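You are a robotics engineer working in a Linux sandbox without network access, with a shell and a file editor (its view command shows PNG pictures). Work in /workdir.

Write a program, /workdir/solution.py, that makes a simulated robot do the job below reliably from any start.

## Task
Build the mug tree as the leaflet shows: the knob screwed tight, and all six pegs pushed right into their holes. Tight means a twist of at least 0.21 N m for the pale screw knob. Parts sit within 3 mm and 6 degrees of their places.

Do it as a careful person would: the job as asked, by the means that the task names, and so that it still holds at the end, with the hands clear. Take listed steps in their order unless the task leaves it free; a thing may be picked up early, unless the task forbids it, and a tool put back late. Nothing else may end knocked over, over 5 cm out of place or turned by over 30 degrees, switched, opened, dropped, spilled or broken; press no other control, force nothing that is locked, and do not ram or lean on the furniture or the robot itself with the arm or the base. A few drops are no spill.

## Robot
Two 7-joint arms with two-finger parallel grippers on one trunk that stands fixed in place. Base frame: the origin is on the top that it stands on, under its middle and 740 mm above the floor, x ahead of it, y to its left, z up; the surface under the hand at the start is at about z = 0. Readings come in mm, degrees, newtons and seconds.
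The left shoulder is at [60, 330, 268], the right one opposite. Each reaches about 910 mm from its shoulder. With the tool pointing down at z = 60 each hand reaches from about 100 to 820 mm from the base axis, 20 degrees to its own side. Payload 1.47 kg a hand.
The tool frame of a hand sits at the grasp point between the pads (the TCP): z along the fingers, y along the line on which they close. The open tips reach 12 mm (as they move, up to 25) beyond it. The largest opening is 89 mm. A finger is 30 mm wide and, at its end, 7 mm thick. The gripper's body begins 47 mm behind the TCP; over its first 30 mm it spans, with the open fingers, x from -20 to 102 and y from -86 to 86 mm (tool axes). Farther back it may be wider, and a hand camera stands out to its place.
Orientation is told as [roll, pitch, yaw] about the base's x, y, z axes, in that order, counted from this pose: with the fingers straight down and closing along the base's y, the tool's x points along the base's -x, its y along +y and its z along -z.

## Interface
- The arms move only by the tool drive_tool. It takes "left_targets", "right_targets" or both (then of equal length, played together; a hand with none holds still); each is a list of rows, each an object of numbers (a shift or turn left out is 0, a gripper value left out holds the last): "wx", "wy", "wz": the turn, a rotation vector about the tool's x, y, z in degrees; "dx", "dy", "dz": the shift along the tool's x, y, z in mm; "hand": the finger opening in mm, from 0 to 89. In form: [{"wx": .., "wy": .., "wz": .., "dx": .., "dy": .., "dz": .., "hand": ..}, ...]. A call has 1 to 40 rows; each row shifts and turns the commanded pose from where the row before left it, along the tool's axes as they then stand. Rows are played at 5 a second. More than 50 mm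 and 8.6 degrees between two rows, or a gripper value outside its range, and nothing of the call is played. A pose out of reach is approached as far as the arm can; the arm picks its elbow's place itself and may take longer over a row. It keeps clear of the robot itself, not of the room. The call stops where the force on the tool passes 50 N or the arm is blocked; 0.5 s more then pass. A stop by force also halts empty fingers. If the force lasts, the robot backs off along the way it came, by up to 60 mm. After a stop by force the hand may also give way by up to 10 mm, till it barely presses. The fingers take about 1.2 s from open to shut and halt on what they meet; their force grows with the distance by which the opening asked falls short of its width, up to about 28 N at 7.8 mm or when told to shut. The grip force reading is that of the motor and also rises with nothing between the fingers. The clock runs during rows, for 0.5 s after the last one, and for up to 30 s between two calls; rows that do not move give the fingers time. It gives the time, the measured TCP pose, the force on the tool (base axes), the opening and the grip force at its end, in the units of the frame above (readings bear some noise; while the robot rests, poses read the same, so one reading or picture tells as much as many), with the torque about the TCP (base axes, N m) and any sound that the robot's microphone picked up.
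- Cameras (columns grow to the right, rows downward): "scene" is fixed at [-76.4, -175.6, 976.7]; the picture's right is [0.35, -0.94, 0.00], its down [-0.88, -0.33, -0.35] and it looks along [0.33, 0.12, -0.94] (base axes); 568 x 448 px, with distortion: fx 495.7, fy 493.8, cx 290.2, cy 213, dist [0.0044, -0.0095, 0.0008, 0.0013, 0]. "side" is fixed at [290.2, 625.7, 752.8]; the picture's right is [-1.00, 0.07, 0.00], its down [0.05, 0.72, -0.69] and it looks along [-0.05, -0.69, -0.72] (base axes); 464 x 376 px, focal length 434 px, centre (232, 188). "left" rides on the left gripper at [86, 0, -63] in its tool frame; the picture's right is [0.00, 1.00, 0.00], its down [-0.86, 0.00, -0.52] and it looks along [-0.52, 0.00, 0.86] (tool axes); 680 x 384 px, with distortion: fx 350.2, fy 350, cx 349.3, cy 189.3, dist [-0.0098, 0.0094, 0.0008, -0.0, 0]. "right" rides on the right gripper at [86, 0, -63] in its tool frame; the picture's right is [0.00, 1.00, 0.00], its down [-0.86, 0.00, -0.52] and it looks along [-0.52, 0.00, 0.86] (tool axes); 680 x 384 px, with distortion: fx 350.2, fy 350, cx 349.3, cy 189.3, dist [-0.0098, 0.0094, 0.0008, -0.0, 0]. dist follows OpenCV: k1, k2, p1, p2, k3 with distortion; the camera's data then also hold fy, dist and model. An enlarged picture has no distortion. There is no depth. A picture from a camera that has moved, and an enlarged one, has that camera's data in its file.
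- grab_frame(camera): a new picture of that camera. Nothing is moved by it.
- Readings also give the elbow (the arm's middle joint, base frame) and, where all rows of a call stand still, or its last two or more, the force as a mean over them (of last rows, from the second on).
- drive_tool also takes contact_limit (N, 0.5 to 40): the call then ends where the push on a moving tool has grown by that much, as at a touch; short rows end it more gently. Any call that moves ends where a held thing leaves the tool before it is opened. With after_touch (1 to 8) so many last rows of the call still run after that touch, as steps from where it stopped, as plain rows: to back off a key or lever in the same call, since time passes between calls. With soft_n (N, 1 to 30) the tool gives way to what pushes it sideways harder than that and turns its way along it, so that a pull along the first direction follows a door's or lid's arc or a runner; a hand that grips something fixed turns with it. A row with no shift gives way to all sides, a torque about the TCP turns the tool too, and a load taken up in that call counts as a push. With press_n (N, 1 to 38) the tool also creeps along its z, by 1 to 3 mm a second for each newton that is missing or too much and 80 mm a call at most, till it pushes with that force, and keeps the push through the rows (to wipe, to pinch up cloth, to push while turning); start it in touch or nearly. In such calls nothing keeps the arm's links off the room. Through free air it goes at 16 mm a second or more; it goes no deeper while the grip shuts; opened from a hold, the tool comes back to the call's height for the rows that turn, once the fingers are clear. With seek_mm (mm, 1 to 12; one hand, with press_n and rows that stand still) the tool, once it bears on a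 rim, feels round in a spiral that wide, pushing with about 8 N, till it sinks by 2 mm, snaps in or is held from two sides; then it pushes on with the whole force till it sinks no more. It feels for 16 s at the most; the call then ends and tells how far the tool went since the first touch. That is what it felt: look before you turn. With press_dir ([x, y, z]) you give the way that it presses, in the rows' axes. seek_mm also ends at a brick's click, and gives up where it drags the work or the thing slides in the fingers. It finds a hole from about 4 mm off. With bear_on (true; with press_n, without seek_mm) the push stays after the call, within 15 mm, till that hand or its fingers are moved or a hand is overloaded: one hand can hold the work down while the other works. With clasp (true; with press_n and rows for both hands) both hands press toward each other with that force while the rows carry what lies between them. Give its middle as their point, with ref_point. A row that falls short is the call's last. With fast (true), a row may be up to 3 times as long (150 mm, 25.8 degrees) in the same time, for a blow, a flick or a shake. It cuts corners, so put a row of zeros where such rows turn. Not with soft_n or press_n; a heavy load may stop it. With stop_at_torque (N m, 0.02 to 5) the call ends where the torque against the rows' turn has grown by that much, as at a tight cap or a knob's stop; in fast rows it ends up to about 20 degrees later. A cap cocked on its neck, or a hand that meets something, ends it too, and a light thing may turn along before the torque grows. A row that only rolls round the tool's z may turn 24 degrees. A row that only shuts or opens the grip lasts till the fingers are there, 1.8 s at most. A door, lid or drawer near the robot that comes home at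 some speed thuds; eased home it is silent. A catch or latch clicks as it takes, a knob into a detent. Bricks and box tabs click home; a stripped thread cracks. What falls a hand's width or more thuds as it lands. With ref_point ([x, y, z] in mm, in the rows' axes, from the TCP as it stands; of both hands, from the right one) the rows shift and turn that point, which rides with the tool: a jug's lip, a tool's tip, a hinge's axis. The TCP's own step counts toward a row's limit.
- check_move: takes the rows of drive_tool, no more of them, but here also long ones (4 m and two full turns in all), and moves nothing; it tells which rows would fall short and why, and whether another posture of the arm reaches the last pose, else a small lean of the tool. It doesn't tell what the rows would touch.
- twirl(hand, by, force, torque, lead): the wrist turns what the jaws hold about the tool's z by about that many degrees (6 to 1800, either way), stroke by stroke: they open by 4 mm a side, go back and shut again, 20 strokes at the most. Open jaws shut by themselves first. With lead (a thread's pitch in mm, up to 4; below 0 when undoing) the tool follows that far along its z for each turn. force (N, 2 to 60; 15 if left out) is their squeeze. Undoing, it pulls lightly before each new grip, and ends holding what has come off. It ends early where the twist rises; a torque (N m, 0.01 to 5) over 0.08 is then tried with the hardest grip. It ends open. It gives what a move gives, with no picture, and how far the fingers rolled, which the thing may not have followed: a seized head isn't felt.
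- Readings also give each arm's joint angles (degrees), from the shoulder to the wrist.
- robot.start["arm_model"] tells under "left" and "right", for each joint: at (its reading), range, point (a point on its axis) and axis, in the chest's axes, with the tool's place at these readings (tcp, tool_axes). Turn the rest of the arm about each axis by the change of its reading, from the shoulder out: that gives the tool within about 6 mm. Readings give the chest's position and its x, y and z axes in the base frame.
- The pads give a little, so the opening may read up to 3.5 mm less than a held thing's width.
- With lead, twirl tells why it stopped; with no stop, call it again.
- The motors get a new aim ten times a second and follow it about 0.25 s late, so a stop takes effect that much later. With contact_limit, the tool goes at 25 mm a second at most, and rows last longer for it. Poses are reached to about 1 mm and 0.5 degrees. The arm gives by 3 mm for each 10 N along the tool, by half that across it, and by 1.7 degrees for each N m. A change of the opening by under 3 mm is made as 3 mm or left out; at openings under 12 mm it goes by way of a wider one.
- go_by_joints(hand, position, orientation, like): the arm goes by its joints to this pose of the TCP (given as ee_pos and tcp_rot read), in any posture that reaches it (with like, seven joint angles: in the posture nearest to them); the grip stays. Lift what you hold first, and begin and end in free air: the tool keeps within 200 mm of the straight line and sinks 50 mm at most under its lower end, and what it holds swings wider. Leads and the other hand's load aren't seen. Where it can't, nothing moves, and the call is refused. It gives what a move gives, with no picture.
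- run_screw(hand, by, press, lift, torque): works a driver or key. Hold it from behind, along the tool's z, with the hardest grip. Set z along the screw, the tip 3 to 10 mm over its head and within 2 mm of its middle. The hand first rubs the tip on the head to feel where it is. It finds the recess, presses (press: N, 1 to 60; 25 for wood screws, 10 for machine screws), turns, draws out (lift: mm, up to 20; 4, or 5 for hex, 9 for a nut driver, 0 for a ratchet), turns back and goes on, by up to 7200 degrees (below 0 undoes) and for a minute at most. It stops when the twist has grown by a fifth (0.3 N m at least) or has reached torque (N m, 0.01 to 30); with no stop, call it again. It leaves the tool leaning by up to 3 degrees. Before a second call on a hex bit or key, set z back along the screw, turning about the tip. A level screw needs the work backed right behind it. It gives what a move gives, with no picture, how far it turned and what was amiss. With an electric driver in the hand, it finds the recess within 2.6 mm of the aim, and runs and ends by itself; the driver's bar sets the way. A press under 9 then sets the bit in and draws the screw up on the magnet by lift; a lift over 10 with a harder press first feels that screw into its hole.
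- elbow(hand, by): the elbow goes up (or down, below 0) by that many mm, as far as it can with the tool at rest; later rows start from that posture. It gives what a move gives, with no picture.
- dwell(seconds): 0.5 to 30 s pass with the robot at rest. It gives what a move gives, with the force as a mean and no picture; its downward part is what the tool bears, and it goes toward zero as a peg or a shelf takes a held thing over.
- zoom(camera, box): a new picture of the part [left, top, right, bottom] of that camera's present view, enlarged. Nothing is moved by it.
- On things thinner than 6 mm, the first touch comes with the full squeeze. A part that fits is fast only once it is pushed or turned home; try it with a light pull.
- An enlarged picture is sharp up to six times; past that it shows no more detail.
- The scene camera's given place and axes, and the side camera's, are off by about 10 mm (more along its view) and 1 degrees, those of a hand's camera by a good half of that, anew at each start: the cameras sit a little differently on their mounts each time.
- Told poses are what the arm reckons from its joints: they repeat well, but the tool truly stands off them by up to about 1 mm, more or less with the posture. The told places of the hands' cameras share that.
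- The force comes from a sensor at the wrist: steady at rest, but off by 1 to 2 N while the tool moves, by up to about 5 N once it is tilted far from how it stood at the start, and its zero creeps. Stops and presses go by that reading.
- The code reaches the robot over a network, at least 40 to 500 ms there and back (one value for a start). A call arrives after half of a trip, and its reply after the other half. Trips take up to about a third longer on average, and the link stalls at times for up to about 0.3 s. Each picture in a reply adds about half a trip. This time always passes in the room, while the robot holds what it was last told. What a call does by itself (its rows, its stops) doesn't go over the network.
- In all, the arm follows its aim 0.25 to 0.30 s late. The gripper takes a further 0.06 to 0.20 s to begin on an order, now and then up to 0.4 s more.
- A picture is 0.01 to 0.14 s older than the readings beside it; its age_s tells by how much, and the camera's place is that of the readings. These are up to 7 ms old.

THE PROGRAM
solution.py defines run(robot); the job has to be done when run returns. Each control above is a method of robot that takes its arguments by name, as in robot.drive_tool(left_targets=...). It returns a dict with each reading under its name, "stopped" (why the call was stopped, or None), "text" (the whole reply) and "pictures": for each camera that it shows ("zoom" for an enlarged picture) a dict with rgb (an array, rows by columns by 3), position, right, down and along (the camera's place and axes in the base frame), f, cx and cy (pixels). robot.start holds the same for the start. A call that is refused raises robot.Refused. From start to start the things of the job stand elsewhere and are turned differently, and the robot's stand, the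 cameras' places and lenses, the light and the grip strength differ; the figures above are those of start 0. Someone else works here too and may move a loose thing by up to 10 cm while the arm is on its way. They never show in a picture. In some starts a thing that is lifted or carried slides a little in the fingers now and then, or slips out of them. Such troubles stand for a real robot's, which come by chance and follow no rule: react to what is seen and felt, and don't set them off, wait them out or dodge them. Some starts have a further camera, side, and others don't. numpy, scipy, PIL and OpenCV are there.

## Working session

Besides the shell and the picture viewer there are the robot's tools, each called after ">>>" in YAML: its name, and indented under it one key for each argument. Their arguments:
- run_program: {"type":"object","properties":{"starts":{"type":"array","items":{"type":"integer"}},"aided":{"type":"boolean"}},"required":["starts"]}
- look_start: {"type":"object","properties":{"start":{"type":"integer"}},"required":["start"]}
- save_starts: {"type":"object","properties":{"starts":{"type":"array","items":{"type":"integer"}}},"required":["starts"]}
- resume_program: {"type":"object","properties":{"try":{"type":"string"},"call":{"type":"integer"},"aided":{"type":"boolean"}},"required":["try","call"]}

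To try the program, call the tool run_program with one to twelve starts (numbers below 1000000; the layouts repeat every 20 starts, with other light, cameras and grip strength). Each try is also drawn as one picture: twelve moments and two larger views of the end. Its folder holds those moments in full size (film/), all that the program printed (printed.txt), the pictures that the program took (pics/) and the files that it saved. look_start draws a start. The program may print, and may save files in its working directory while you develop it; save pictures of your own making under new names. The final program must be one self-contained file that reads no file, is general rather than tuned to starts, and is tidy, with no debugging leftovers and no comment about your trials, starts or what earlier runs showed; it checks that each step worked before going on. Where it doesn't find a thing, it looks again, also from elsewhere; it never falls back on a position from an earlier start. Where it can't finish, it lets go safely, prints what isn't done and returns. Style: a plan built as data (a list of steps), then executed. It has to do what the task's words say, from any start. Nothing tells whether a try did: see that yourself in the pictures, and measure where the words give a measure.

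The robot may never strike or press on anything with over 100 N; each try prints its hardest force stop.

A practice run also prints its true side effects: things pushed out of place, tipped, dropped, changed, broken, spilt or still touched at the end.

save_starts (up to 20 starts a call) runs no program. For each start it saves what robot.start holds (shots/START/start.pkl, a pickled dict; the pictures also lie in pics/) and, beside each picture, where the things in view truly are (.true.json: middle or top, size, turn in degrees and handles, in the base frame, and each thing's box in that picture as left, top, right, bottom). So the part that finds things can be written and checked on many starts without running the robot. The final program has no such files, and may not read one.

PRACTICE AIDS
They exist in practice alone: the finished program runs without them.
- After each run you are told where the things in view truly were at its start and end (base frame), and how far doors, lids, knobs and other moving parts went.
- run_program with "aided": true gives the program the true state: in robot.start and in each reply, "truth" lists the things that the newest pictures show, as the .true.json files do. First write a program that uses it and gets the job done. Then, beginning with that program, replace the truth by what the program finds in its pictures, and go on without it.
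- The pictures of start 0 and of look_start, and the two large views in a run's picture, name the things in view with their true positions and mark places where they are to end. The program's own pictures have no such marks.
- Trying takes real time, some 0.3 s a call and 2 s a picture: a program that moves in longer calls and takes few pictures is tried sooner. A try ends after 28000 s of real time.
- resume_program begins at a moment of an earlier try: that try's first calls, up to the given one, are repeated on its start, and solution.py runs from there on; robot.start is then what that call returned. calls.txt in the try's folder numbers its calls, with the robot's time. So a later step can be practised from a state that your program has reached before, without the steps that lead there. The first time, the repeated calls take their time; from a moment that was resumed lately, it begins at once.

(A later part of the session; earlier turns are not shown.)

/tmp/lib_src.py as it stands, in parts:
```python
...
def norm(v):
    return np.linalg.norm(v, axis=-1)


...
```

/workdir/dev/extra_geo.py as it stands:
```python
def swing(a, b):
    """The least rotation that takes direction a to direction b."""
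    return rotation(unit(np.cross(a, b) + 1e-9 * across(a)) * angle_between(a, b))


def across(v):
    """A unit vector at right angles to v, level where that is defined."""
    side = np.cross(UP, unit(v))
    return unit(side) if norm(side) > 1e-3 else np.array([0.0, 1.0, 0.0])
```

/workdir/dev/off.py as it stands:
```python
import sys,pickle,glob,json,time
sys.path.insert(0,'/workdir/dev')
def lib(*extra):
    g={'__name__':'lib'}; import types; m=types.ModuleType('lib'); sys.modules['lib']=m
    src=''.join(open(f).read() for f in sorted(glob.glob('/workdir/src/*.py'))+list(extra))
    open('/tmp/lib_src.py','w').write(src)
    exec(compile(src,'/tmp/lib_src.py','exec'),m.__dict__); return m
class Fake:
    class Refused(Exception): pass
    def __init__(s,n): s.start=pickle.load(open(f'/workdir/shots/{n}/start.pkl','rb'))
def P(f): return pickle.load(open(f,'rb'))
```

```bash
cd /workdir && grep -B6 -A3 "!!!!!.*slipped" runs/020_start53/log.txt | grep -v "fit#" | sed 's/ J\[[^]]*\]//' | cut -c1-200; grep STOCK runs/020_start53/log.txt | cut -c1-420; python3 - <<'EOF'
import re,glob,numpy as np
for f in sorted(glob.glob('runs/02[0-5]*/log.txt')):
    for l in open(f):
        m=re.search(r'held v\d+ (\w+) \[([^]]*)\] -> \[([^]]*)\] turn([0-9.]+) ag([0-9.]+)',l)
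        if m:
            d=np.array(m[3].split(),float)-np.array(m[2].split(),float)
            if np.linalg.norm(d)>3.5 or float(m[4])>5: print(f[5:-8],l.strip()[:120])
EOF
```

```text
  52.9 l fetch>take>set_fingers n1  p[ 516.7  334.9   36.1] F[ 0.1 -0.2  0.2] tw0.01 o57.9  
  54.7 l fetch>take>move n5  p[ 516.6  335.3   66.6] F[ 0.3  0.1 -1. ] tw0.01 o57.9  
  56.2 l fetch>take>move n3  p[ 516.4  334.9  126.2] F[ 0.3  0.4 -1. ] tw0.01 o57.9  
  59.5 l thread>go>travel n22  p[ 465.8  258.1  334.1] F[-0.1 -0.1 -0.3] tw-0.00 o27.9 STOP stopped in row 10 (left hand): the held thing left the tool; the commanded pose is now the ['heard: thud, th
  61.2 l thread>go>travel n0 {'seconds': 1.0} p[ 465.8  258.1  334.1] F[ 0.1 -0.2 -0.1] tw-0.00 o0.0  
  61.2 r thread>go>travel n0 {'seconds': 1.0} p[ 320.1 -429.4  410.5] F[ 0.1 -0.2 -0.3] tw0.00 o88.5  
  61.2 !!!!! Lost the hub slipped out of the fingers
  66.0 l survey>views_from_above>travel n18  p[ 399.9  230.7  409.3] F[ 0.1  0.  -0.1] tw-0.00 o20.1  
  66.0 PIC 9 left survey>views_from_above>look [('foot',300,174,141,-98,0),('mallet',180,-449,120,45,0)]
  69.7 l survey>views_from_above>travel n11  p[ 310.2  130.   409.8] F[-0.1  0.2 -0.1] tw-0.00 o54.9  
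  32.1 STOCK foot [ 299.7  176.5] [('peg', 186, -31, 56, 0), ('peg', 150, -120, 56, 0), ('peg', 195, -138, 56, 0), ('hub', 603, 271, 25, -29), ('peg', 168, -75, 56, 0), ('spacer', 563, 197, 26, 0), ('peg', 231, -49, 56, 0), ('peg', 213, -94, 56, 0), ('knob', 403, -8, 24, 0), ('collar', 422, 471, 10, 0), ('hub', 519, 338, 25, 15), ('mallet', 182, -452, 122, 0)] leaflet (array([ 695.,  160.]), np.float64(-31.9999999999
  84.9 STOCK foot [ 297.8  175.3] [('peg', 195, -138, 56, 0), ('peg', 186, -31, 56, 0), ('peg', 150, -120, 56, 0), ('peg', 168, -76, 56, 0), ('hub', 604, 272, 25, -29), ('peg', 214, -94, 56, 0), ('peg', 231, -50, 56, 0), ('spacer', 563, 197, 26, 0), ('collar', 423, 472, 10, 0), ('knob', 403, -7, 24, 0), ('hub', 209, 421, 25, -56), ('mallet', 182, -452, 122, 0)] leaflet (array([ 695.,  165.]), np.float64(-33.0)) wall 
021_start60 96.6    held v14 spacer [-0.3  0.  13.9] -> [ 2.2 -0.3 17.3] turn0.1 ag0.85
021_start60 716.7    held v103 peg [-0.9  0.  18.6] -> [ 3.  -0.1 19.5] turn2.6 ag0.94
021_start60 791.0    held v125 peg [-0.7  1.2 27.1] -> [-1.6  0.4 24.9] turn11.9 ag0.93
021_start60 794.0    held v127 peg [-1.6  0.4 24.9] -> [-0.4  0.4 23.4] turn6.1 ag0.91
021_start71 97.2    held v15 spacer [-0.4 -0.  14.1] -> [  2.1   0.   10.6] turn0.0 ag0.90
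021_start71 648.9    held v97 peg [  0.4   0.   17.3] -> [-0.3  0.1 17.7] turn7.0 ag0.96
021_start71 1026.9    held v187 peg [-11.6   0.   19.5] -> [-10.1   0.4  20.7] turn7.4 ag0.84
021_start71 1029.5    held v189 peg [-10.1   0.4  20.7] -> [-12.3   0.4  21. ] turn6.9 ag0.89
021_start73 401.5    held v44 peg [-0.8 -0.1 19.5] -> [-4.5  0.3 17.6] turn1.3 ag0.95
022_start86 344.4    held v43 knob [  0.5   0.   14.3] -> [  0.5   0.   14.8] turn6.0 ag0.74
022_start94 765.2    held v103 peg [-0.  -0.  18.5] -> [ 1.  -0.1 17.9] turn7.4 ag0.90
022_start94 768.3    held v105 peg [ 1.  -0.1 17.9] -> [-0.  -0.2 16.6] turn19.5 ag0.87
022_start94 813.8    held v116 peg [-1.1  0.2 14.3] -> [ 17.2   0.8  27. ] turn0.9 ag0.91
022_start94 829.2    held v124 peg [ 19.6   1.3  29.3] -> [ 22.7   1.1  23.4] turn3.6 ag0.90
024_start102 105.6    held v17 hub [ 1.2 -0.  11.9] -> [  3.6   0.1  16.7] turn0.0 ag0.90
025_start109 161.4    held v19 hub [ 0.4 -0.  11.6] -> [  5.3   0.3  15.1] turn0.1 ag0.96
```

```bash
cd /workdir && cat src/30_room.py; sed -n 1,220p src/25_find.py
```

```text
# ---------------------------------------------------------------- routes

TRUNK = [(0, 0, 54, 0, 115), (45, 0, 42, 70, 115), (-75, 0, 45, 70, 115), (-25, 0, 40, 100, 250),
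         (-65, 0, 42, 250, 400), (-110, 0, 45, 400, 560), (-150, 0, 45, 560, 720)]
CRUISE_HEIGHTS = (0.0, 210.0, 330.0, 410.0)
NEEDED_GAP, AMPLE_GAP = 4.0, 28.0
SAG = 25.0  # how far a load may slide down unnoticed on its way


@dataclass
class Obstacles:
    """Upright cylinders (x, y, radius, bottom, top), balls, the leaflet's frame and the wall."""
    cylinders: list = field(default_factory=list)
    balls: list = field(default_factory=list)
    leaflet: np.ndarray = None
    wall: tuple = None

    def gap(self, balls):
        """How far each of these balls is from the nearest obstacle."""
        x, y, z, radius = np.moveaxis(balls.astype(np.float32), -1, 0)
        gap = z + np.float32(NEEDED_GAP - 1)
        gap = np.where(gap - radius > NEEDED_GAP + 6, 3 * gap - 2 * (radius + NEEDED_GAP + 6), gap)
        for cx, cy, r, bottom, top in np.float32(self.cylinders):
            out, over = np.hypot(x - cx, y - cy) - r, np.maximum(z - top, bottom - z)
            gap = np.minimum(gap, np.hypot(np.maximum(out, 0), np.maximum(over, 0))
                             + np.minimum(np.maximum(out, over), 0))
        for cx, cy, cz, r in np.float32(self.balls):
            gap = np.minimum(gap, np.sqrt((x - cx) ** 2 + (y - cy) ** 2 + (z - cz) ** 2) - r)
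        if self.leaflet is not None:
            depth, side, _ = np.moveaxis(apply(inverse(self.leaflet), balls[..., :3]), -1, 0)
            face = unit([-LEAFLET_HEIGHT, LEAFLET_RUN]) @ [depth.ravel(), z.ravel()]
            stand = np.max([face.reshape(z.shape), z - LEAFLET_HEIGHT, np.abs(side) - LEAFLET_WIDTH / 2], 0)
            gap = np.minimum(gap, stand - 4)
            if self.wall is None:  # then the wall may be right behind the leaflet
                gap = np.minimum(gap, LEAFLET_DEPTH + 10 - depth)
        if self.wall is not None:
            gap = np.minimum(gap, self.wall[1] - 15 - balls[..., :3] @ self.wall[0])
        return gap - radius


def arc(start, goal, centre, long_way, count):
    """Poses that swing about the shoulder from start to goal, the tool turning one way round or the other."""
    s = np.arange(1, count + 1) / count
    a, b = start[:3, 3] - centre, goal[:3, 3] - centre
    radius = norm(a[:2]) + s * (norm(b[:2]) - norm(a[:2]))
    path = np.tile(np.eye(4), (count, 1, 1))
    path[:, :3, 3] = centre + radius[:, None] * heading(bearing(a) + s * wrap(bearing(b) - bearing(a)))
    path[:, 2, 3] = start[2, 3] + s * (goal[2, 3] - start[2, 3])
    quaternion = Rotation.from_matrix(goal[:3, :3] @ start[:3, :3].T).as_quat()
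    twist = wrap(2 * np.degrees(np.arctan2(quaternion[2], quaternion[3])))
    rest = rotation_vector(rotation(-UP * twist) @ goal[:3, :3] @ start[:3, :3].T)
    twist -= 360 * np.sign(twist) * long_way
    path[:, :3, :3] = rotation(s[:, None] * UP * twist) @ rotation(s[:, None] * rest) @ start[:3, :3]
    return path


@dataclass
class Choices:
    """Manoeuvres (poses joined by straight moves) of which any one will do, and the things they may come close to."""
    manoeuvres: list
    close_to: list = ()
    costs: list = None


@dataclass
class Route:
    """A way to the first pose of a manoeuvre, the room along it, and the posture in which the manoeuvre ends."""
    choice: int
    path: np.ndarray
    gaps: np.ndarray
    work: np.ndarray
    joints: np.ndarray
    cost: float


class Planner:
    """Tries manoeuvres in thought, for reach and for room."""

    def __init__(self, arm, bench, opening=None, load=None, start=None):
        self.arm, self.linkage, self.bench = arm, arm.linkage, bench
        self.start, self.joints = start or (arm.aim, arm.joints)
        self.bare = hand_balls(arm.opening if opening is None else opening)
        self.loaded = self.bare
        if load:
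            self.loaded = np.r_[self.bare, load.balls(), load.moved(pose(-SAG * self.start[2, :3])).balls()]

    def gaps(self, balls, paths, postures, obstacles):
        """The room that is left to the arm and to these balls of its hand, at each pose of each path."""
        hand = np.einsum("nkij,sj->nksi", paths[..., :3, :3], balls[:, :3]) + paths[..., None, :3, 3]
        hand = np.concatenate([hand, np.broadcast_to(balls[:, 3:], hand.shape[:-1] + (1,))], -1)
        links = self.linkage.balls(postures.reshape(-1, 7)).reshape(paths.shape[:2] + (-1, 4))
        moving = links[:, :, 1 if self.bench.foot else 4:]  # the upper arm cannot keep above an unseen table
        gap = obstacles.gap(np.concatenate([hand, moving], 2)).min(-1)
        base = Obstacles([(*self.linkage.shoulder[:2], 58.0, 0.0, 200.0)]).gap(hand).min(-1)
        apart = norm(hand[:, :, :6, None, :3] - links[:, :, None, :6, :3])
        own = (apart - hand[:, :, :6, None, 3] - links[:, :, None, :6, 3]).min((-1, -2))
        return np.minimum(np.minimum(gap, base), own + 8)

    def routes(self, choices, away=()):
        """Routes that work, the best first; if need be, as if some things were `away`."""
        obstacles, near = (self.bench.obstacles(self.arm, [*away, *more]) for more in ((), choices.close_to))
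        ways, works, picks = [], [], []
        for choice, poses in enumerate(choices.manoeuvres):
            work = np.concatenate([poses[0][None]] + [line(a, b, 6) for a, b in zip(poses, poses[1:])])
            floor = -1.0
            for height in CRUISE_HEIGHTS:
                over = [shifted(T, UP * max(0.0, height - T[2, 3])) for T in (self.start, poses[0])]
                if over[0][2, 3] + over[1][2, 3] < floor + 30:
                    continue
                floor = over[0][2, 3] + over[1][2, 3]
                for long_way in (False, True):
                    swing_round = arc(over[0], over[1], self.linkage.shoulder, long_way, 22)
                    if lengths(over[0], swing_round)[1].sum() < 325:
                        ways.append(np.concatenate([line(self.start, over[0], 6), swing_round,
                                                    line(over[1], poses[0], 7)]))
                        works.append(work)
                        picks.append(choice)
        if not ways:
            return []
        ways, works = np.array(ways), np.array(works)
        count = ways.shape[1]
        postures, short = self.linkage.follow(self.joints, np.concatenate([ways, works], 1))
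        slack = self.linkage.slack(postures)
        jerk = np.abs(np.diff(postures, axis=1)).max((1, 2))
        least_slack = min(2.0, self.linkage.slack(self.joints) - 0.5)
        good = np.flatnonzero((short.max(1) < 2.5) & (slack[:, :count].min(1) > least_slack)
                              & (slack[:, count:].min(1) > 4) & (jerk < 32))
        if not len(good):
            return []
        on_way = self.gaps(self.loaded, ways[good], postures[good, :count], obstacles)
        at_work = self.gaps(self.bare, works[good], postures[good, count:], near).min(1)
        here = self.gaps(self.loaded, self.start[None, None], self.joints[None, None], obstacles)[0, 0]
        found = []
        for k, gaps, work_gap in zip(good, on_way, at_work):
            shifts, turns = lengths(self.start, ways[k])
            run = np.cumsum(shifts + 2 * turns)
            wanted = np.minimum(min(here - 2, NEEDED_GAP) + run / 8, NEEDED_GAP + (run[-1] - run) / 8).clip(None, 20)
            if work_gap < NEEDED_GAP or (gaps < np.minimum(wanted, (wanted + NEEDED_GAP) / 2)).any():
                continue
            cost = np.maximum(shifts / ROW_SHIFT, turns / ROW_TURN).sum() / 5
            cost += 0.4 * max(0, AMPLE_GAP - work_gap) + 2 * max(0, (wanted - gaps).max())
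            cost += 0.15 * max(0, 30 - slack[k, count:].min()) + 0.1 * max(0, jerk[k] - 15)
            cost += 0.03 * max(0, abs(postures[k, -1, 2]) - 45)
            cost += 0.3 * max(0, 40 - np.hypot(postures[k, 6:, 1], np.abs(postures[k, 6:, 2]) - 90).min())  # shoulder lock
            cost += 0 if choices.costs is None else choices.costs[picks[k]]
            found.append(Route(picks[k], ways[k], gaps, works[k], postures[k, -1], float(cost)))
        return sorted(found, key=lambda route: route.cost)


# ---------------------------------------------------------------- finding things

WORK_AREA = ((-90.0, -620.0), (720.0, 600.0))
BLOCK_TOP, SOCKET_FLOOR, SOCKET_PITCH = 28.0, 8.0, 48.0
LEAFLET_WIDTH, LEAFLET_HEIGHT, LEAFLET_RUN, LEAFLET_DEPTH = 420.0, 265.0, 134.0, 193.0
LEAFLET_FACE = np.array([(run, side * LEAFLET_WIDTH / 2, z) for side in (-1, 1)
                         for run, z in ((0, 0), (LEAFLET_RUN, LEAFLET_HEIGHT))])


def grid(low, high, step):
    return np.array(list(itertools.product(*[np.arange(a, b + 1e-6, step) for a, b in zip(low, high)], [0.0])))


def table_tones(views):
    """The usual tones of the table in front of the robot, if these views of one camera show enough of it."""
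    places = grid((120, -340), (460, 400), 10)
    tones = np.concatenate([view.sample(view.tones, view.project(places))[view.shows(places)] for view in views])
    return np.median(tones, 0) if len(tones) > 100 else None


def likeness(view, shape, R, places, floor=0.0):
    """How well a picture shows the shape, turned by R, at each place (0 to 1), and how much of it is in sight.

    What is less than `floor` up the shape's axis is taken as hidden.
    """
    profile = shape.profile[shape.profile[:, 1] >= floor]
    middle = places + R @ shape.middle
    sight = unit(middle - view.eye)
    side = unit(np.cross(sight, R[:, 2]))
    ways = heading(np.arange(0, 360, 22.5))
    ways = ways[:, :1] * side[:, None] + ways[:, 1:2] * np.cross(sight, side)[:, None]
    local = ways @ R
    r, z = np.moveaxis(profile[np.argmax(np.stack([norm(local[..., :2]), local[..., 2]], -1) @ profile.T, -1)], -1, 0)
    rim = (r[..., None] * unit(local * [1, 1, 0]) + z[..., None] * UP) @ R.T + places[:, None]
    heights = np.tile(np.linspace(profile[0, 1], shape.height, 6)[1:-1], 2)
    flanks = side[:, None] * np.repeat([1, -1], 4)[:, None]
    spine = places[:, None] + heights[:, None] * R[:, 2]
    rim = np.concatenate([rim, spine + flanks * np.interp(heights, *profile.T[::-1])[:, None]], 1)
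    core = np.concatenate([0.5 * (rim[:, :16] + middle[:, None]), spine], 1)
    step = np.concatenate([ways, flanks], 1) * max(3.0, shape.radius / 14)
    inner, outer, core = view.project(rim - step), view.project(rim + step), view.project(core)
    weight = np.ones(rim.shape[:2])
    weight[:, 16:] = np.clip(shape.height * norm(np.cross(sight, R[:, 2])) / shape.radius / 2 - 0.7, 0, 2)[:, None]
    shown = view.sample(view.clear, inner) * view.sample(view.clear, outer) * weight
    own = view.colours[shape.colour]
    score = view.sample(own, inner) * (0.4 + 0.6 * view.sample(own, core)) * (1 - view.sample(own, outer))
    return (score * shown).sum(1) / (shown.sum(1) + 1e-6), shown.sum(1) / weight.sum(1)


def standing(shape):
    """The frame of the shape as it stands over the origin; pegs stand in the sockets of their block."""
    return pose(UP * SOCKET_FLOOR * (shape is PEG))


def lying(shape, yaw):
    """The frame of the shape as it lies with its middle over the origin and its x up."""
    R = np.c_[UP, heading(yaw - 90), heading(yaw)]
    return pose_with(shape.middle, UP * (7.8 if shape is PEG else shape.radius), R)


def restings(thing):
    """The thing in all the ways in which it might rest at its place."""
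    shape = thing.shape
    frames = [standing(shape)] + [lying(shape, yaw) for yaw in range(0, 360, 15)]
    frames += [turned(rotation([180, 0, 0]), shape.middle)] if shape is HUB else []
    return [Thing(shape, shifted(frame, thing.middle * [1, 1, 0])) for frame in frames]


def evidence(views, shape, frame, places):
    """How well all the pictures agree that the shape rests like this at each place."""
    floor = BLOCK_TOP - SOCKET_FLOOR if shape is PEG and frame[2, 2] > 0.9 else 0.0
    scores, shown = np.array([likeness(view, shape, frame[:3, :3], places + frame[:3, 3], floor)
                              for view in views]).transpose(1, 0, 2)
    weights = np.clip(2 * shown - 0.6, 0, 1)
    return (scores * weights).sum(0) / (weights.sum(0) + 0.25)


def conviction(view, thing, agreement):
    """How sure a view makes it that the thing is there: by how its edges agree and by its colour. Sure is over 1."""
    shown = view.silhouette(thing.shape, thing.frame) * view.clear
    return agreement + min(np.sum(shown * view.colours[thing.shape.colour]) / (shown.sum() + 50), 0.5)


def on_table(views, places, radius):
    """The share of bare wood in a ring round each place."""
    ring = places[:, None] + heading(np.arange(0, 360, 45.0)) * radius
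    shown = np.array([view.shows(ring) for view in views])
    wood = np.array([view.sample(view.colours["table"], view.project(ring)) for view in views])
    return (wood * shown).sum((0, 2)) / (shown.sum((0, 2)) + 1e-6)


def candidates(views, shape, frames, places, most):
    """The places and ways of resting at which the shape shows best, as pairs of score and thing."""
    middles = places + apply(frames[0], shape.middle)
    hits = sum(view.sample(view.colours[shape.colour] * view.clear, view.project(middles)) for view in views)
    places = places[hits > 0.4 * np.maximum(sum(view.shows(middles) for view in views), 1)]
    if not len(places):
        return []
    scores = np.array([evidence(views, shape, frame, places) for frame in frames])
    best, found = scores.max(0) * np.minimum(2.5 * on_table(views, places, shape.radius + 25), 1), []
    while len(found) < most and best.max() > 0.2:
        k = np.argmax(best)
        found.append((best[k], Thing(shape, shifted(frames[np.argmax(scores[:, k])], places[k]))))
        best[norm(places - places[k]) < max(1.5 * shape.radius, 22)] = 0
    return found


def settle(views, thing, reach=4.0, hiding=()):
    """The thing where its edges show it to rest, and how well they agree."""
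    spread = (reach, reach, 0, 0, 0, 0) if thing.upright else (reach, reach, 0, 0, 0, 8)
    found = fit(views, [thing], spread, hiding=[*hiding, *socket(thing)], reach=reach, holes=False)
    return thing.moved(found.motion), found.agreement


def socket(thing):
    """The wood that hides the lower end of a peg that stands in its block."""
    stands = thing.shape is PEG and thing.upright
    return [Thing(Turned("block", "pale", [(12, 0), (12, BLOCK_TOP - SOCKET_FLOOR)]), thing.frame)] if stands else []


def find_parts(views, wanted, places, may_lie):
    """As many of each shape as are wanted and can be seen, each blot of colour taken for one thing only."""
    rated = []
    for shape, count in wanted.items():
        ways = [[standing(shape)]]
        if shape in may_lie:
            ways.append([lying(shape, yaw) for yaw in range(0, 360, 10 if shape is PEG else 20)])
        for frames in ways:
            for score, thing in candidates(views, shape, frames, places, count + 3):
                thing, agreement = settle(views, thing)
                rated.append((0.6 * score + 0.4 * agreement, thing))
    in_block = [thing for _, thing in rated if socket(thing)]
    for k, (score, thing) in enumerate(rated):
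        if thing in in_block:
            neighbours = sum(abs(norm(thing.place - other.place) - SOCKET_PITCH) < 4 for other in in_block)
            rated[k] = score + 0.1 * min(neighbours, 2), thing
    found = []
    for score, thing in sorted(rated, key=lambda pair: -pair[0]):
        alone = all(norm((thing.middle - other.middle)[:2]) > thing.shape.radius + other.shape.radius for other in found)
        if score > 0.42 and alone and sum(other.shape is thing.shape for other in found) < wanted[thing.shape]:
            found.append(thing)
    return found


def find_foot(views):
    rated = []
    for score, disc in candidates(views, DISC, [np.eye(4)], grid(*WORK_AREA, 7), 3):
        foot, agreement = settle(views, Thing(FOOT, disc.frame), 7.0)
        rated.append((score + agreement, foot))
    score, foot = max(rated, key=lambda pair: pair[0], default=(0, None))
    return foot if score > 0.7 else None


def find_mallet(views, places):
    rated = candidates(views, MALLET_HEAD, [np.eye(4)], places, 1)
    return [Thing(MALLET, head.frame) for score, head in rated if score > 0.35]


def find_leaflet(views):
    """The frame of the leaflet's stand: at the middle of its front edge, x pointing away from the reader."""
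    slope = unit([LEAFLET_RUN, 0, LEAFLET_HEIGHT])
    half = np.array([LEAFLET_WIDTH, np.hypot(LEAFLET_RUN, LEAFLET_HEIGHT)]) / 2
    border = np.array([point for s in np.linspace(-0.85, 0.85, 5) for end in (-1, 1) for point in ((s, end), (end, s))])
    papers = [cv2.morphologyEx(view.colours["paper"], cv2.MORPH_CLOSE, np.ones((9, 9))) for view in views]
    trials = [(yaw, grid((300, -200), (850, 750), 25)) for yaw in range(-75, 76, 7)]
    for margin in (25.0, 9.0):
        rated = []
        for yaw, places in trials:
            flat = [border * half + np.where(np.abs(border) == 1, border, 0) * way * margin for way in (-1, 1)]
            inner, outer = ((points[:, :1] * [0, 1, 0] + (points[:, 1:] + half[1]) * slope) @ rotation(UP * yaw).T
                            + places[:, None] for points in flat)
            votes = 0
            for view, paper in zip(views, papers):
                a, b = view.project(inner), view.project(outer)
                votes += (view.sample(view.clear, a) * view.sample(view.clear, b)
                          * (view.sample(paper, a) * (1 - view.sample(paper, b)) - 0.3)).sum(1)
            rated.append((votes.max(), yaw, places[np.argmax(votes)]))
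        votes, yaw, place = max(rated, key=lambda item: item[0])
        trials = [(yaw + turn, grid(place[:2] - 35, place[:2] + 35, 5)) for turn in range(-10, 11, 2)]
    return pose(place, rotation(UP * yaw)) if votes > 4 else None


def find_wall(views):
    """The brick wall behind the table, as the level unit vector toward it and its distance; or None."""
    points, votes = [], []
    for view in views:
        pixels = grid((4, 4), view.size - 5, 5)[:, :2]
        floor = view.on_plane(pixels)
        vote = np.minimum(view.sample(cv2.blur(view.colours["red"], (17, 17)), pixels), 0.7) - 0.35
        points.append(floor)
        votes.append(vote * view.sample(view.clear, pixels) * (norm(floor - view.eye) < 3000))
    points, votes = np.concatenate(points), np.concatenate(votes)
    rated = []
    for way in heading(np.arange(-90, 91, 2.0)):
        beyond = np.cumsum(np.histogram(np.minimum(points @ way, 1499), 240, (300, 1500), weights=votes)[0][::-1])[::-1]
        rated.append((beyond.max(), way, 300 + 5.0 * np.argmax(beyond)))
    votes, way, distance = max(rated, key=lambda item: item[0])
    return (way, distance) if votes > 12 else None


def hole_yaw(views, hub, doubt=60.0):
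    """The hub turned so that its holes lie on the dark spots that the pictures show, and how dark those are."""
    turns = np.arange(-60, 60, 1.5)
    angles = (turns[:, None] + HOLE_BEARINGS).ravel()
    around = heading(np.arange(0, 360, 45.0))
    inner, outer = (apply(hub.frame, [hole_rim(angle, around * scale) for angle in angles]) for scale in (0.5, 1.6))
    votes = 0
    for view in views:
        bright = np.ascontiguousarray(view.tones[..., 2])
        a, b = view.project(inner), view.project(outer)
        facing = np.sum(unit(view.eye - inner.mean(1)) * (heading(angles) @ hub.frame[:3, :3].T), 1)
        darker = np.clip(view.sample(bright, b) - view.sample(bright, a), -0.5, 0.7) * view.sample(view.clear, b)
        votes += ((np.median(darker, 1) + darker.mean(1)) / 2 * np.clip(5 * facing - 0.5, 0, 1)).reshape(-1, 3).sum(1)
    smooth = sum(np.roll(votes, k) for k in range(-3, 4))
    best = np.argmax(np.where(np.abs(turns) <= doubt, smooth, -np.inf))
    return Thing(HUB, hub.frame @ upright(0, turns[best])), votes[best]
```

```bash
cd /workdir && sed -n 1,48p dev/fake.py | cut -c1-260; sed -n 133,214p dev/fake.py | cut -c1-300
```

```text
# crude offline stand-in: python3 dev/fake.py N [N...]   (env DROP=shape:count, MOVE=shape, V=1)
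import sys,os; sys.stdout.reconfigure(line_buffering=True); sys.path.insert(0,'/workdir/dev')
os.environ['OMP_NUM_THREADS']=os.environ['OPENBLAS_NUM_THREADS']='1'
from off import *
if os.environ.get('SPY'): os.makedirs('/tmp/spy%s'%sys.argv[1],exist_ok=True); os.chdir('/tmp/spy%s'%sys.argv[1])
L=lib(*['/workdir/dev/spy.py',*os.environ.get('X','').split()]*bool(os.environ.get('SPY'))); from lib import *
cv2.setNumThreads(1); exec(open('/workdir/dev/extra_geo.py').read())
np.set_printoptions(suppress=True,linewidth=200,precision=1)
COL={'pale':(205,178,118),'red':(135,70,48),'dark':(62,50,42),'steel':(200,205,210),'brown':(110,82,48)}
TABLE=(142,126,104)
TM=Turned('mallet','brown',[(33,0),(37,12),(35,70),(28,88),(13,100),(13,220),(17,230),(10,240)])
EXTRA={4:(645,-390),13:(180,-449),14:(109,-520)}
class Sim:
    class Refused(Exception): pass
    def __init__(s,n):
        s.rng=np.random.default_rng(n); n%=20
        s.start=P(f'/workdir/shots/{n}/start.pkl'); T={}
        for f in glob.glob(f'/workdir/shots/{n}/pics/*.true.json'):
            for t in json.load(open(f))['things']: T[tuple(t['centre'])]=t
        s.things=[]; s.leaflet=upright([495,590,0],2); s.block=None
        for t in T.values():
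            c=np.array([*t['centre'][:2],0.]); nm=t['name']
            if 'leaflet' in nm: s.leaflet=upright(c,t['yaw']+90)@pose([-96.5,0,0])
            elif 'block' in nm: pass
            elif 'foot' in nm: s.foot=Thing(FOOT,upright(c)); s.rod=Thing(ROD,upright(c))
            elif 'mallet' in nm: s.things.append(Thing(TM,upright(c)))
            else:
                sh={'hub':HUB,'spacer':SPACER,'collar':COLLAR,'knob':KNOB,'peg':PEG}[nm.split()[-1]]
                s.things.append(Thing(sh,shifted(lying(sh,t['yaw']+180),c) if t['tilt'] else upright(c+UP*8*(sh is PEG),t['yaw'])))
        if n in EXTRA: s.things.append(Thing(TM,upright([*EXTRA[n],0])))
        s.sockets=[t.place.copy() for t in s.things if t.shape is PEG]
        s.wall=Bench(Rig(s)).wall; s.tree=[s.foot,s.rod]; s.clock=0; s.calls=0; s.pics=0; s.low=(99,''); s.screwed=0; s.j3=0
        s.arm={}
        for side in ('left','right'):
            lk=Linkage(s.start,side); j=np.array(s.start[side+'_joint angles']); T=lk.forward(j[None])[0][0]
            s.arm[side]=dict(lk=lk,j=j,T=T,o=88.8,held=None,fixed=None,F=np.zeros(3),tq=0.)
        s.start.update(s.reply()|{'pictures':s.start['pictures']})
        s.slide=os.environ.get('SLIDE') and os.environ['SLIDE'].split(':'); s.drop=os.environ.get('DROP'); s.mv=os.environ.get('MOVE'); s.carry=0
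    def reply(s,stopped=None,text=''):
        r=dict(stopped=stopped,text=text,clock=s.clock,pictures={}); s.calls+=1
        for k,a in s.arm.items():
            r|={k+'_ee_pos':a['T'][:3,3].round(1),k+'_tcp_rot':Rotation.from_matrix(a['T'][:3,:3]@FINGERS_DOWN).as_euler('xyz',degrees=True).round(1),k+'_contact_force':a['F'],k+'_ft_torque':[0,0,a['tq']],k+'_opening':a['o'],k+'_joint angles':a['j'],k+'_grippe
        return r
    def dwell(s,seconds): s.clock+=seconds; return s.reply()
    def go_by_joints(s,hand,position,orientation,like):
        a=s.arm[hand]; j,sh=a['lk'].follow(np.array(like),a['T'][None,None]); s.clock+=2
        if sh.max()>2: print('   by joints refused',a['j'],like); raise s.Refused()
        dev=norm(a['lk'].forward(np.linspace(a['j'],j[0,0],20))[0][:,:3,3]-a['T'][:3,3]).max()
            if s.mv:
                for t in s.things:
                    if t.shape.name==s.mv and norm(t.middle-T[:3,3])<170:
                        s.mv=None; d=s.spot(t)-t.middle*[1,1,0]; print('   MOVED by',d)
                        for u in s.things:
                            if u is t or (t.shape is PEG and u.shape is PEG): u.frame=shifted(u.frame,d)
                        if t.shape is PEG: s.sockets=[p+d for p in s.sockets]
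                        break
            if stop: break
        a['F']=np.zeros(3)
        if a['held'] and a['held'][0].shape is KNOB: a['F'][2]=np.clip((279-a['held'][0].place[2])*2.5,-6,6)
        if a['held'] and a['held'][0].shape is PEG and any(norm(a['held'][0].place-m)<30 for m,_ in s.holes()): pass
        s.clock+=.8; return s.reply(stop)
    def spot(s,t):
        while True:
            p=t.middle*[1,1,0]+heading(s.rng.uniform(0,360))*s.rng.uniform(40,float(os.environ.get('FAR',100)))
            if s.obst([u for u in s.things if u is t or t.shape is u.shape is PEG and t.upright and t.place[2]<9],t.shape is not PEG or t.place[2]>9).gap(np.r_[p+UP*70,0][None]*[1,1,0,0]+[0,0,22,0])[0]>(45 if t.shape is not PEG else 52) and -40<p[0]<680 and abs(p[1])<560 and norm(p[:2]-[60,330])>110
    def pressed(s,side):
        o=s.arm['left' if side=='right' else 'right']; return o['o']>55 and norm(o['T'][:3,3]-s.foot.place)<100
    def obst(s,skip=(),block=True):
        o=Obstacles(TRUNK+[(*p[:2],30,0,28) for p in s.sockets if block],[],s.leaflet,s.wall)
        for t in s.things+s.tree:
            if t not in skip:
                if t.upright: o.cylinders+=t.cylinders()
                else: o.balls+=list(t.balls())
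        return o
    def balls(s,a):
        h=hand_balls(a['o']); return np.r_[np.c_[apply(a['T'],h[:,:3]),h[:,3]],a['lk'].balls(a['j'][None])[0]]
    def room(s,side,a):
        tip=apply(a['T'],[0,0,15]); skip=[t for t in s.things+s.tree if norm(t.middle-tip)<(62 if t.shape is not FOOT else 90)]+[b['held'][0] for b in s.arm.values() if b['held']]
        o=s.obst(skip); o.balls=o.balls+list(s.balls(s.arm['left' if side=='right' else 'right'])); g=o.gap(s.balls(a))
        if g.min()<s.low[0]: 
            q=s.balls(a)[g.argmin()][None]; parts=dict(cyl=Obstacles(o.cylinders),balls=Obstacles(balls=o.balls),leaf=Obstacles(leaflet=o.leaflet,wall=(UP*0,999)),wall=Obstacles(wall=o.wall),table=Obstacles())
            s.low=(round(float(g.min()),1),f'{side} ball{g.argmin()} {q[0,:3].round()} {min(parts,key=lambda k:parts[k].gap(q)[0]-(k=="table")*.1)} t={s.clock:.0f}')
    def render(s,side,box):
        a=s.arm[side]; lens=s.start['pictures'][side]; H,W=lens['rgb'].shape[:2]; z=W/(box[2]-box[0]) if box else 1; o=box[:2] if box else (0,0)
        pic=dict(rgb=np.zeros((H,W,3),np.uint8),f=lens['f']*z,cx=(lens['cx']-o[0])*z,cy=(lens['cy']-o[1])*z); v=View(pic,a['T']@pose(CAMERA_PLACE,CAMERA_AXES))
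        im=np.empty((H,W,3),np.uint8); im[:]=TABLE; items=[]
        def poly(p,c,hull=True):
            if (v.depth(p)>3).all():
                q=np.clip(v.project(p),-9000,9000).astype(np.float32); cv2.fillConvexPoly(im2,np.round((cv2.convexHull(q)*2+.5)*8).astype(np.int32),c,shift=3)
        im2=cv2.resize(im,None,fx=2,fy=2)
        for p in s.sockets: poly(np.array(list(itertools.product((-26,26),(-26,26),(0,28))))+p*[1,1,0],(135,115,88))
        poly(apply(s.leaflet,LEAFLET_FACE),(205,212,215))
        for t in s.things+s.tree:
            sh=t.shape; prof=sh.profile
            if sh is ROD: prof=np.array([(4,max([98]+[u.place[2]+u.shape.height for u in s.tree[2:] if u.shape is not PEG])),*prof[1:]])
            if sh is ROD and prof[0,1]>279: continue
            lo=20 if sh is PEG and (t.upright and t.place[2]<9) else 24 if sh is PEG and t in s.tree else -1
            if lo>0: prof=np.r_[[[5,lo]],prof[1:]]
            rings=apply(t.frame,Turned('','',prof).rings(48)); items.append((norm(t.middle-v.eye)-(60 if sh is ROD or (sh is PEG and t.place[2]>100 and (v.eye-s.foot.place)@(t.axis*[1,1,0])>0) else 0)+200*(sh is FOOT),t,rings))
        for _,t,rings in sorted(items,key=lambda i:-i[0]):
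            for r0,r1 in zip(rings,rings[1:]): poly(np.r_[r0,r1],COL[t.shape.colour] if t not in s.tree or t.shape is PEG else tuple(int(c*(1-.12*(s.tree.index(t)%2))) for c in COL[t.shape.colour]))
            for g in HOLE_BEARINGS if t.shape is HUB else ():
                if unit(apply(inverse(t.frame),v.eye)-hole(g)[0])@heading(g)>.1: poly(apply(t.frame,hole_rim(g,heading(np.arange(0,360,15.)))),(90,70,40))
            e=apply(inverse(t.frame),v.eye)
            if t.shape.bore and (e[2]>t.shape.height or e[2]<0): poly(apply(t.frame,heading(np.arange(0,360,15.))*4.6+UP*t.shape.height*(e[2]>0)),(50,40,30))
        for b in finger_blocks(a['o'])[:4]: poly(apply(a['T'],b),(35,35,36))
        pic['rgb']=np.clip(cv2.resize(im2,(W,H),interpolation=cv2.INTER_AREA)+s.noise,0,255).astype(np.uint8); s.pics+=1
        if os.environ.get('V'): cv2.imwrite(f'/tmp/fk/{s.pics:03d}.png',pic['rgb'][...,::-1])
        return pic
    noise=np.random.default_rng(0).normal(0,1.5,(384,680,3)).astype(np.float32)
    def grab_frame(s,camera): return s.reply()|{'pictures':{camera:s.render(camera,None)}}
    def zoom(s,camera,box): return s.reply()|{'pictures':{'zoom':s.render(camera,box)}}
L.camera_mount=lambda views:(pose(CAMERA_PLACE,CAMERA_AXES),1.0)
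if os.environ.get('WHY'):
    from why import why
    _go=L.Hands.go
    def go(h,arm,choices,opening=None):
        try: return _go(h,arm,choices,opening)
        except L.Trouble as t:
            if 'no way' in str(t):
                print(t,arm.aim[:3,3],arm.joints,'other',h.rig.other(arm).aim[:3,3],h.rig.other(arm).duty,h.rig.other(arm).joints); why(L,L.Planner(arm,h.bench,opening,arm.load),choices); sys.exit()
            raise
    L.Hands.go=go
if __name__=='__main__':
    os.makedirs('/tmp/fk',exist_ok=True); co=L.carry_out
    for n in map(int,sys.argv[1:]):
        s=Sim(n); s.noise=np.resize(Sim.noise,s.start['pictures']['left']['rgb'].shape); s.err=[]; s.rolls=[]; t0=time.time(); marks=[]; L.find_wall=lambda v:s.wall
        def spy(b,name,*a):
            r=co(b,name,*a); marks.append(round(s.clock)); s.b=b; return r
        L.carry_out=spy; print('== layout',n,{k.name:sum(t.shape is k for t in s.things) for k in KIT if sum(t.shape is k for t in s.things)!=KIT[k]} or '')
```

```bash
cd /workdir && grep -E "STOCK" runs/025_start123/log.txt | sed 's/.*\((.hub[^)]*)\).*/\1/'; grep -E "fit#" runs/025_start123/log.txt | awk '$1>200 && $1<203' | cut -c1-200; S=1 C=2 python3 dev/vf.py 025_start123 v26 v24
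```

```text
('hub', 228, -209, 25, 32)
('hub', 275, -169, 29, 176)
('hub', 276, -169, 29, 175)
('hub', 276, -169, 29, 175)
('hub', 276, -170, 29, 174)
('hub', 276, -169, 29, 176)
('hub', 276, -169, 29, 176)
```

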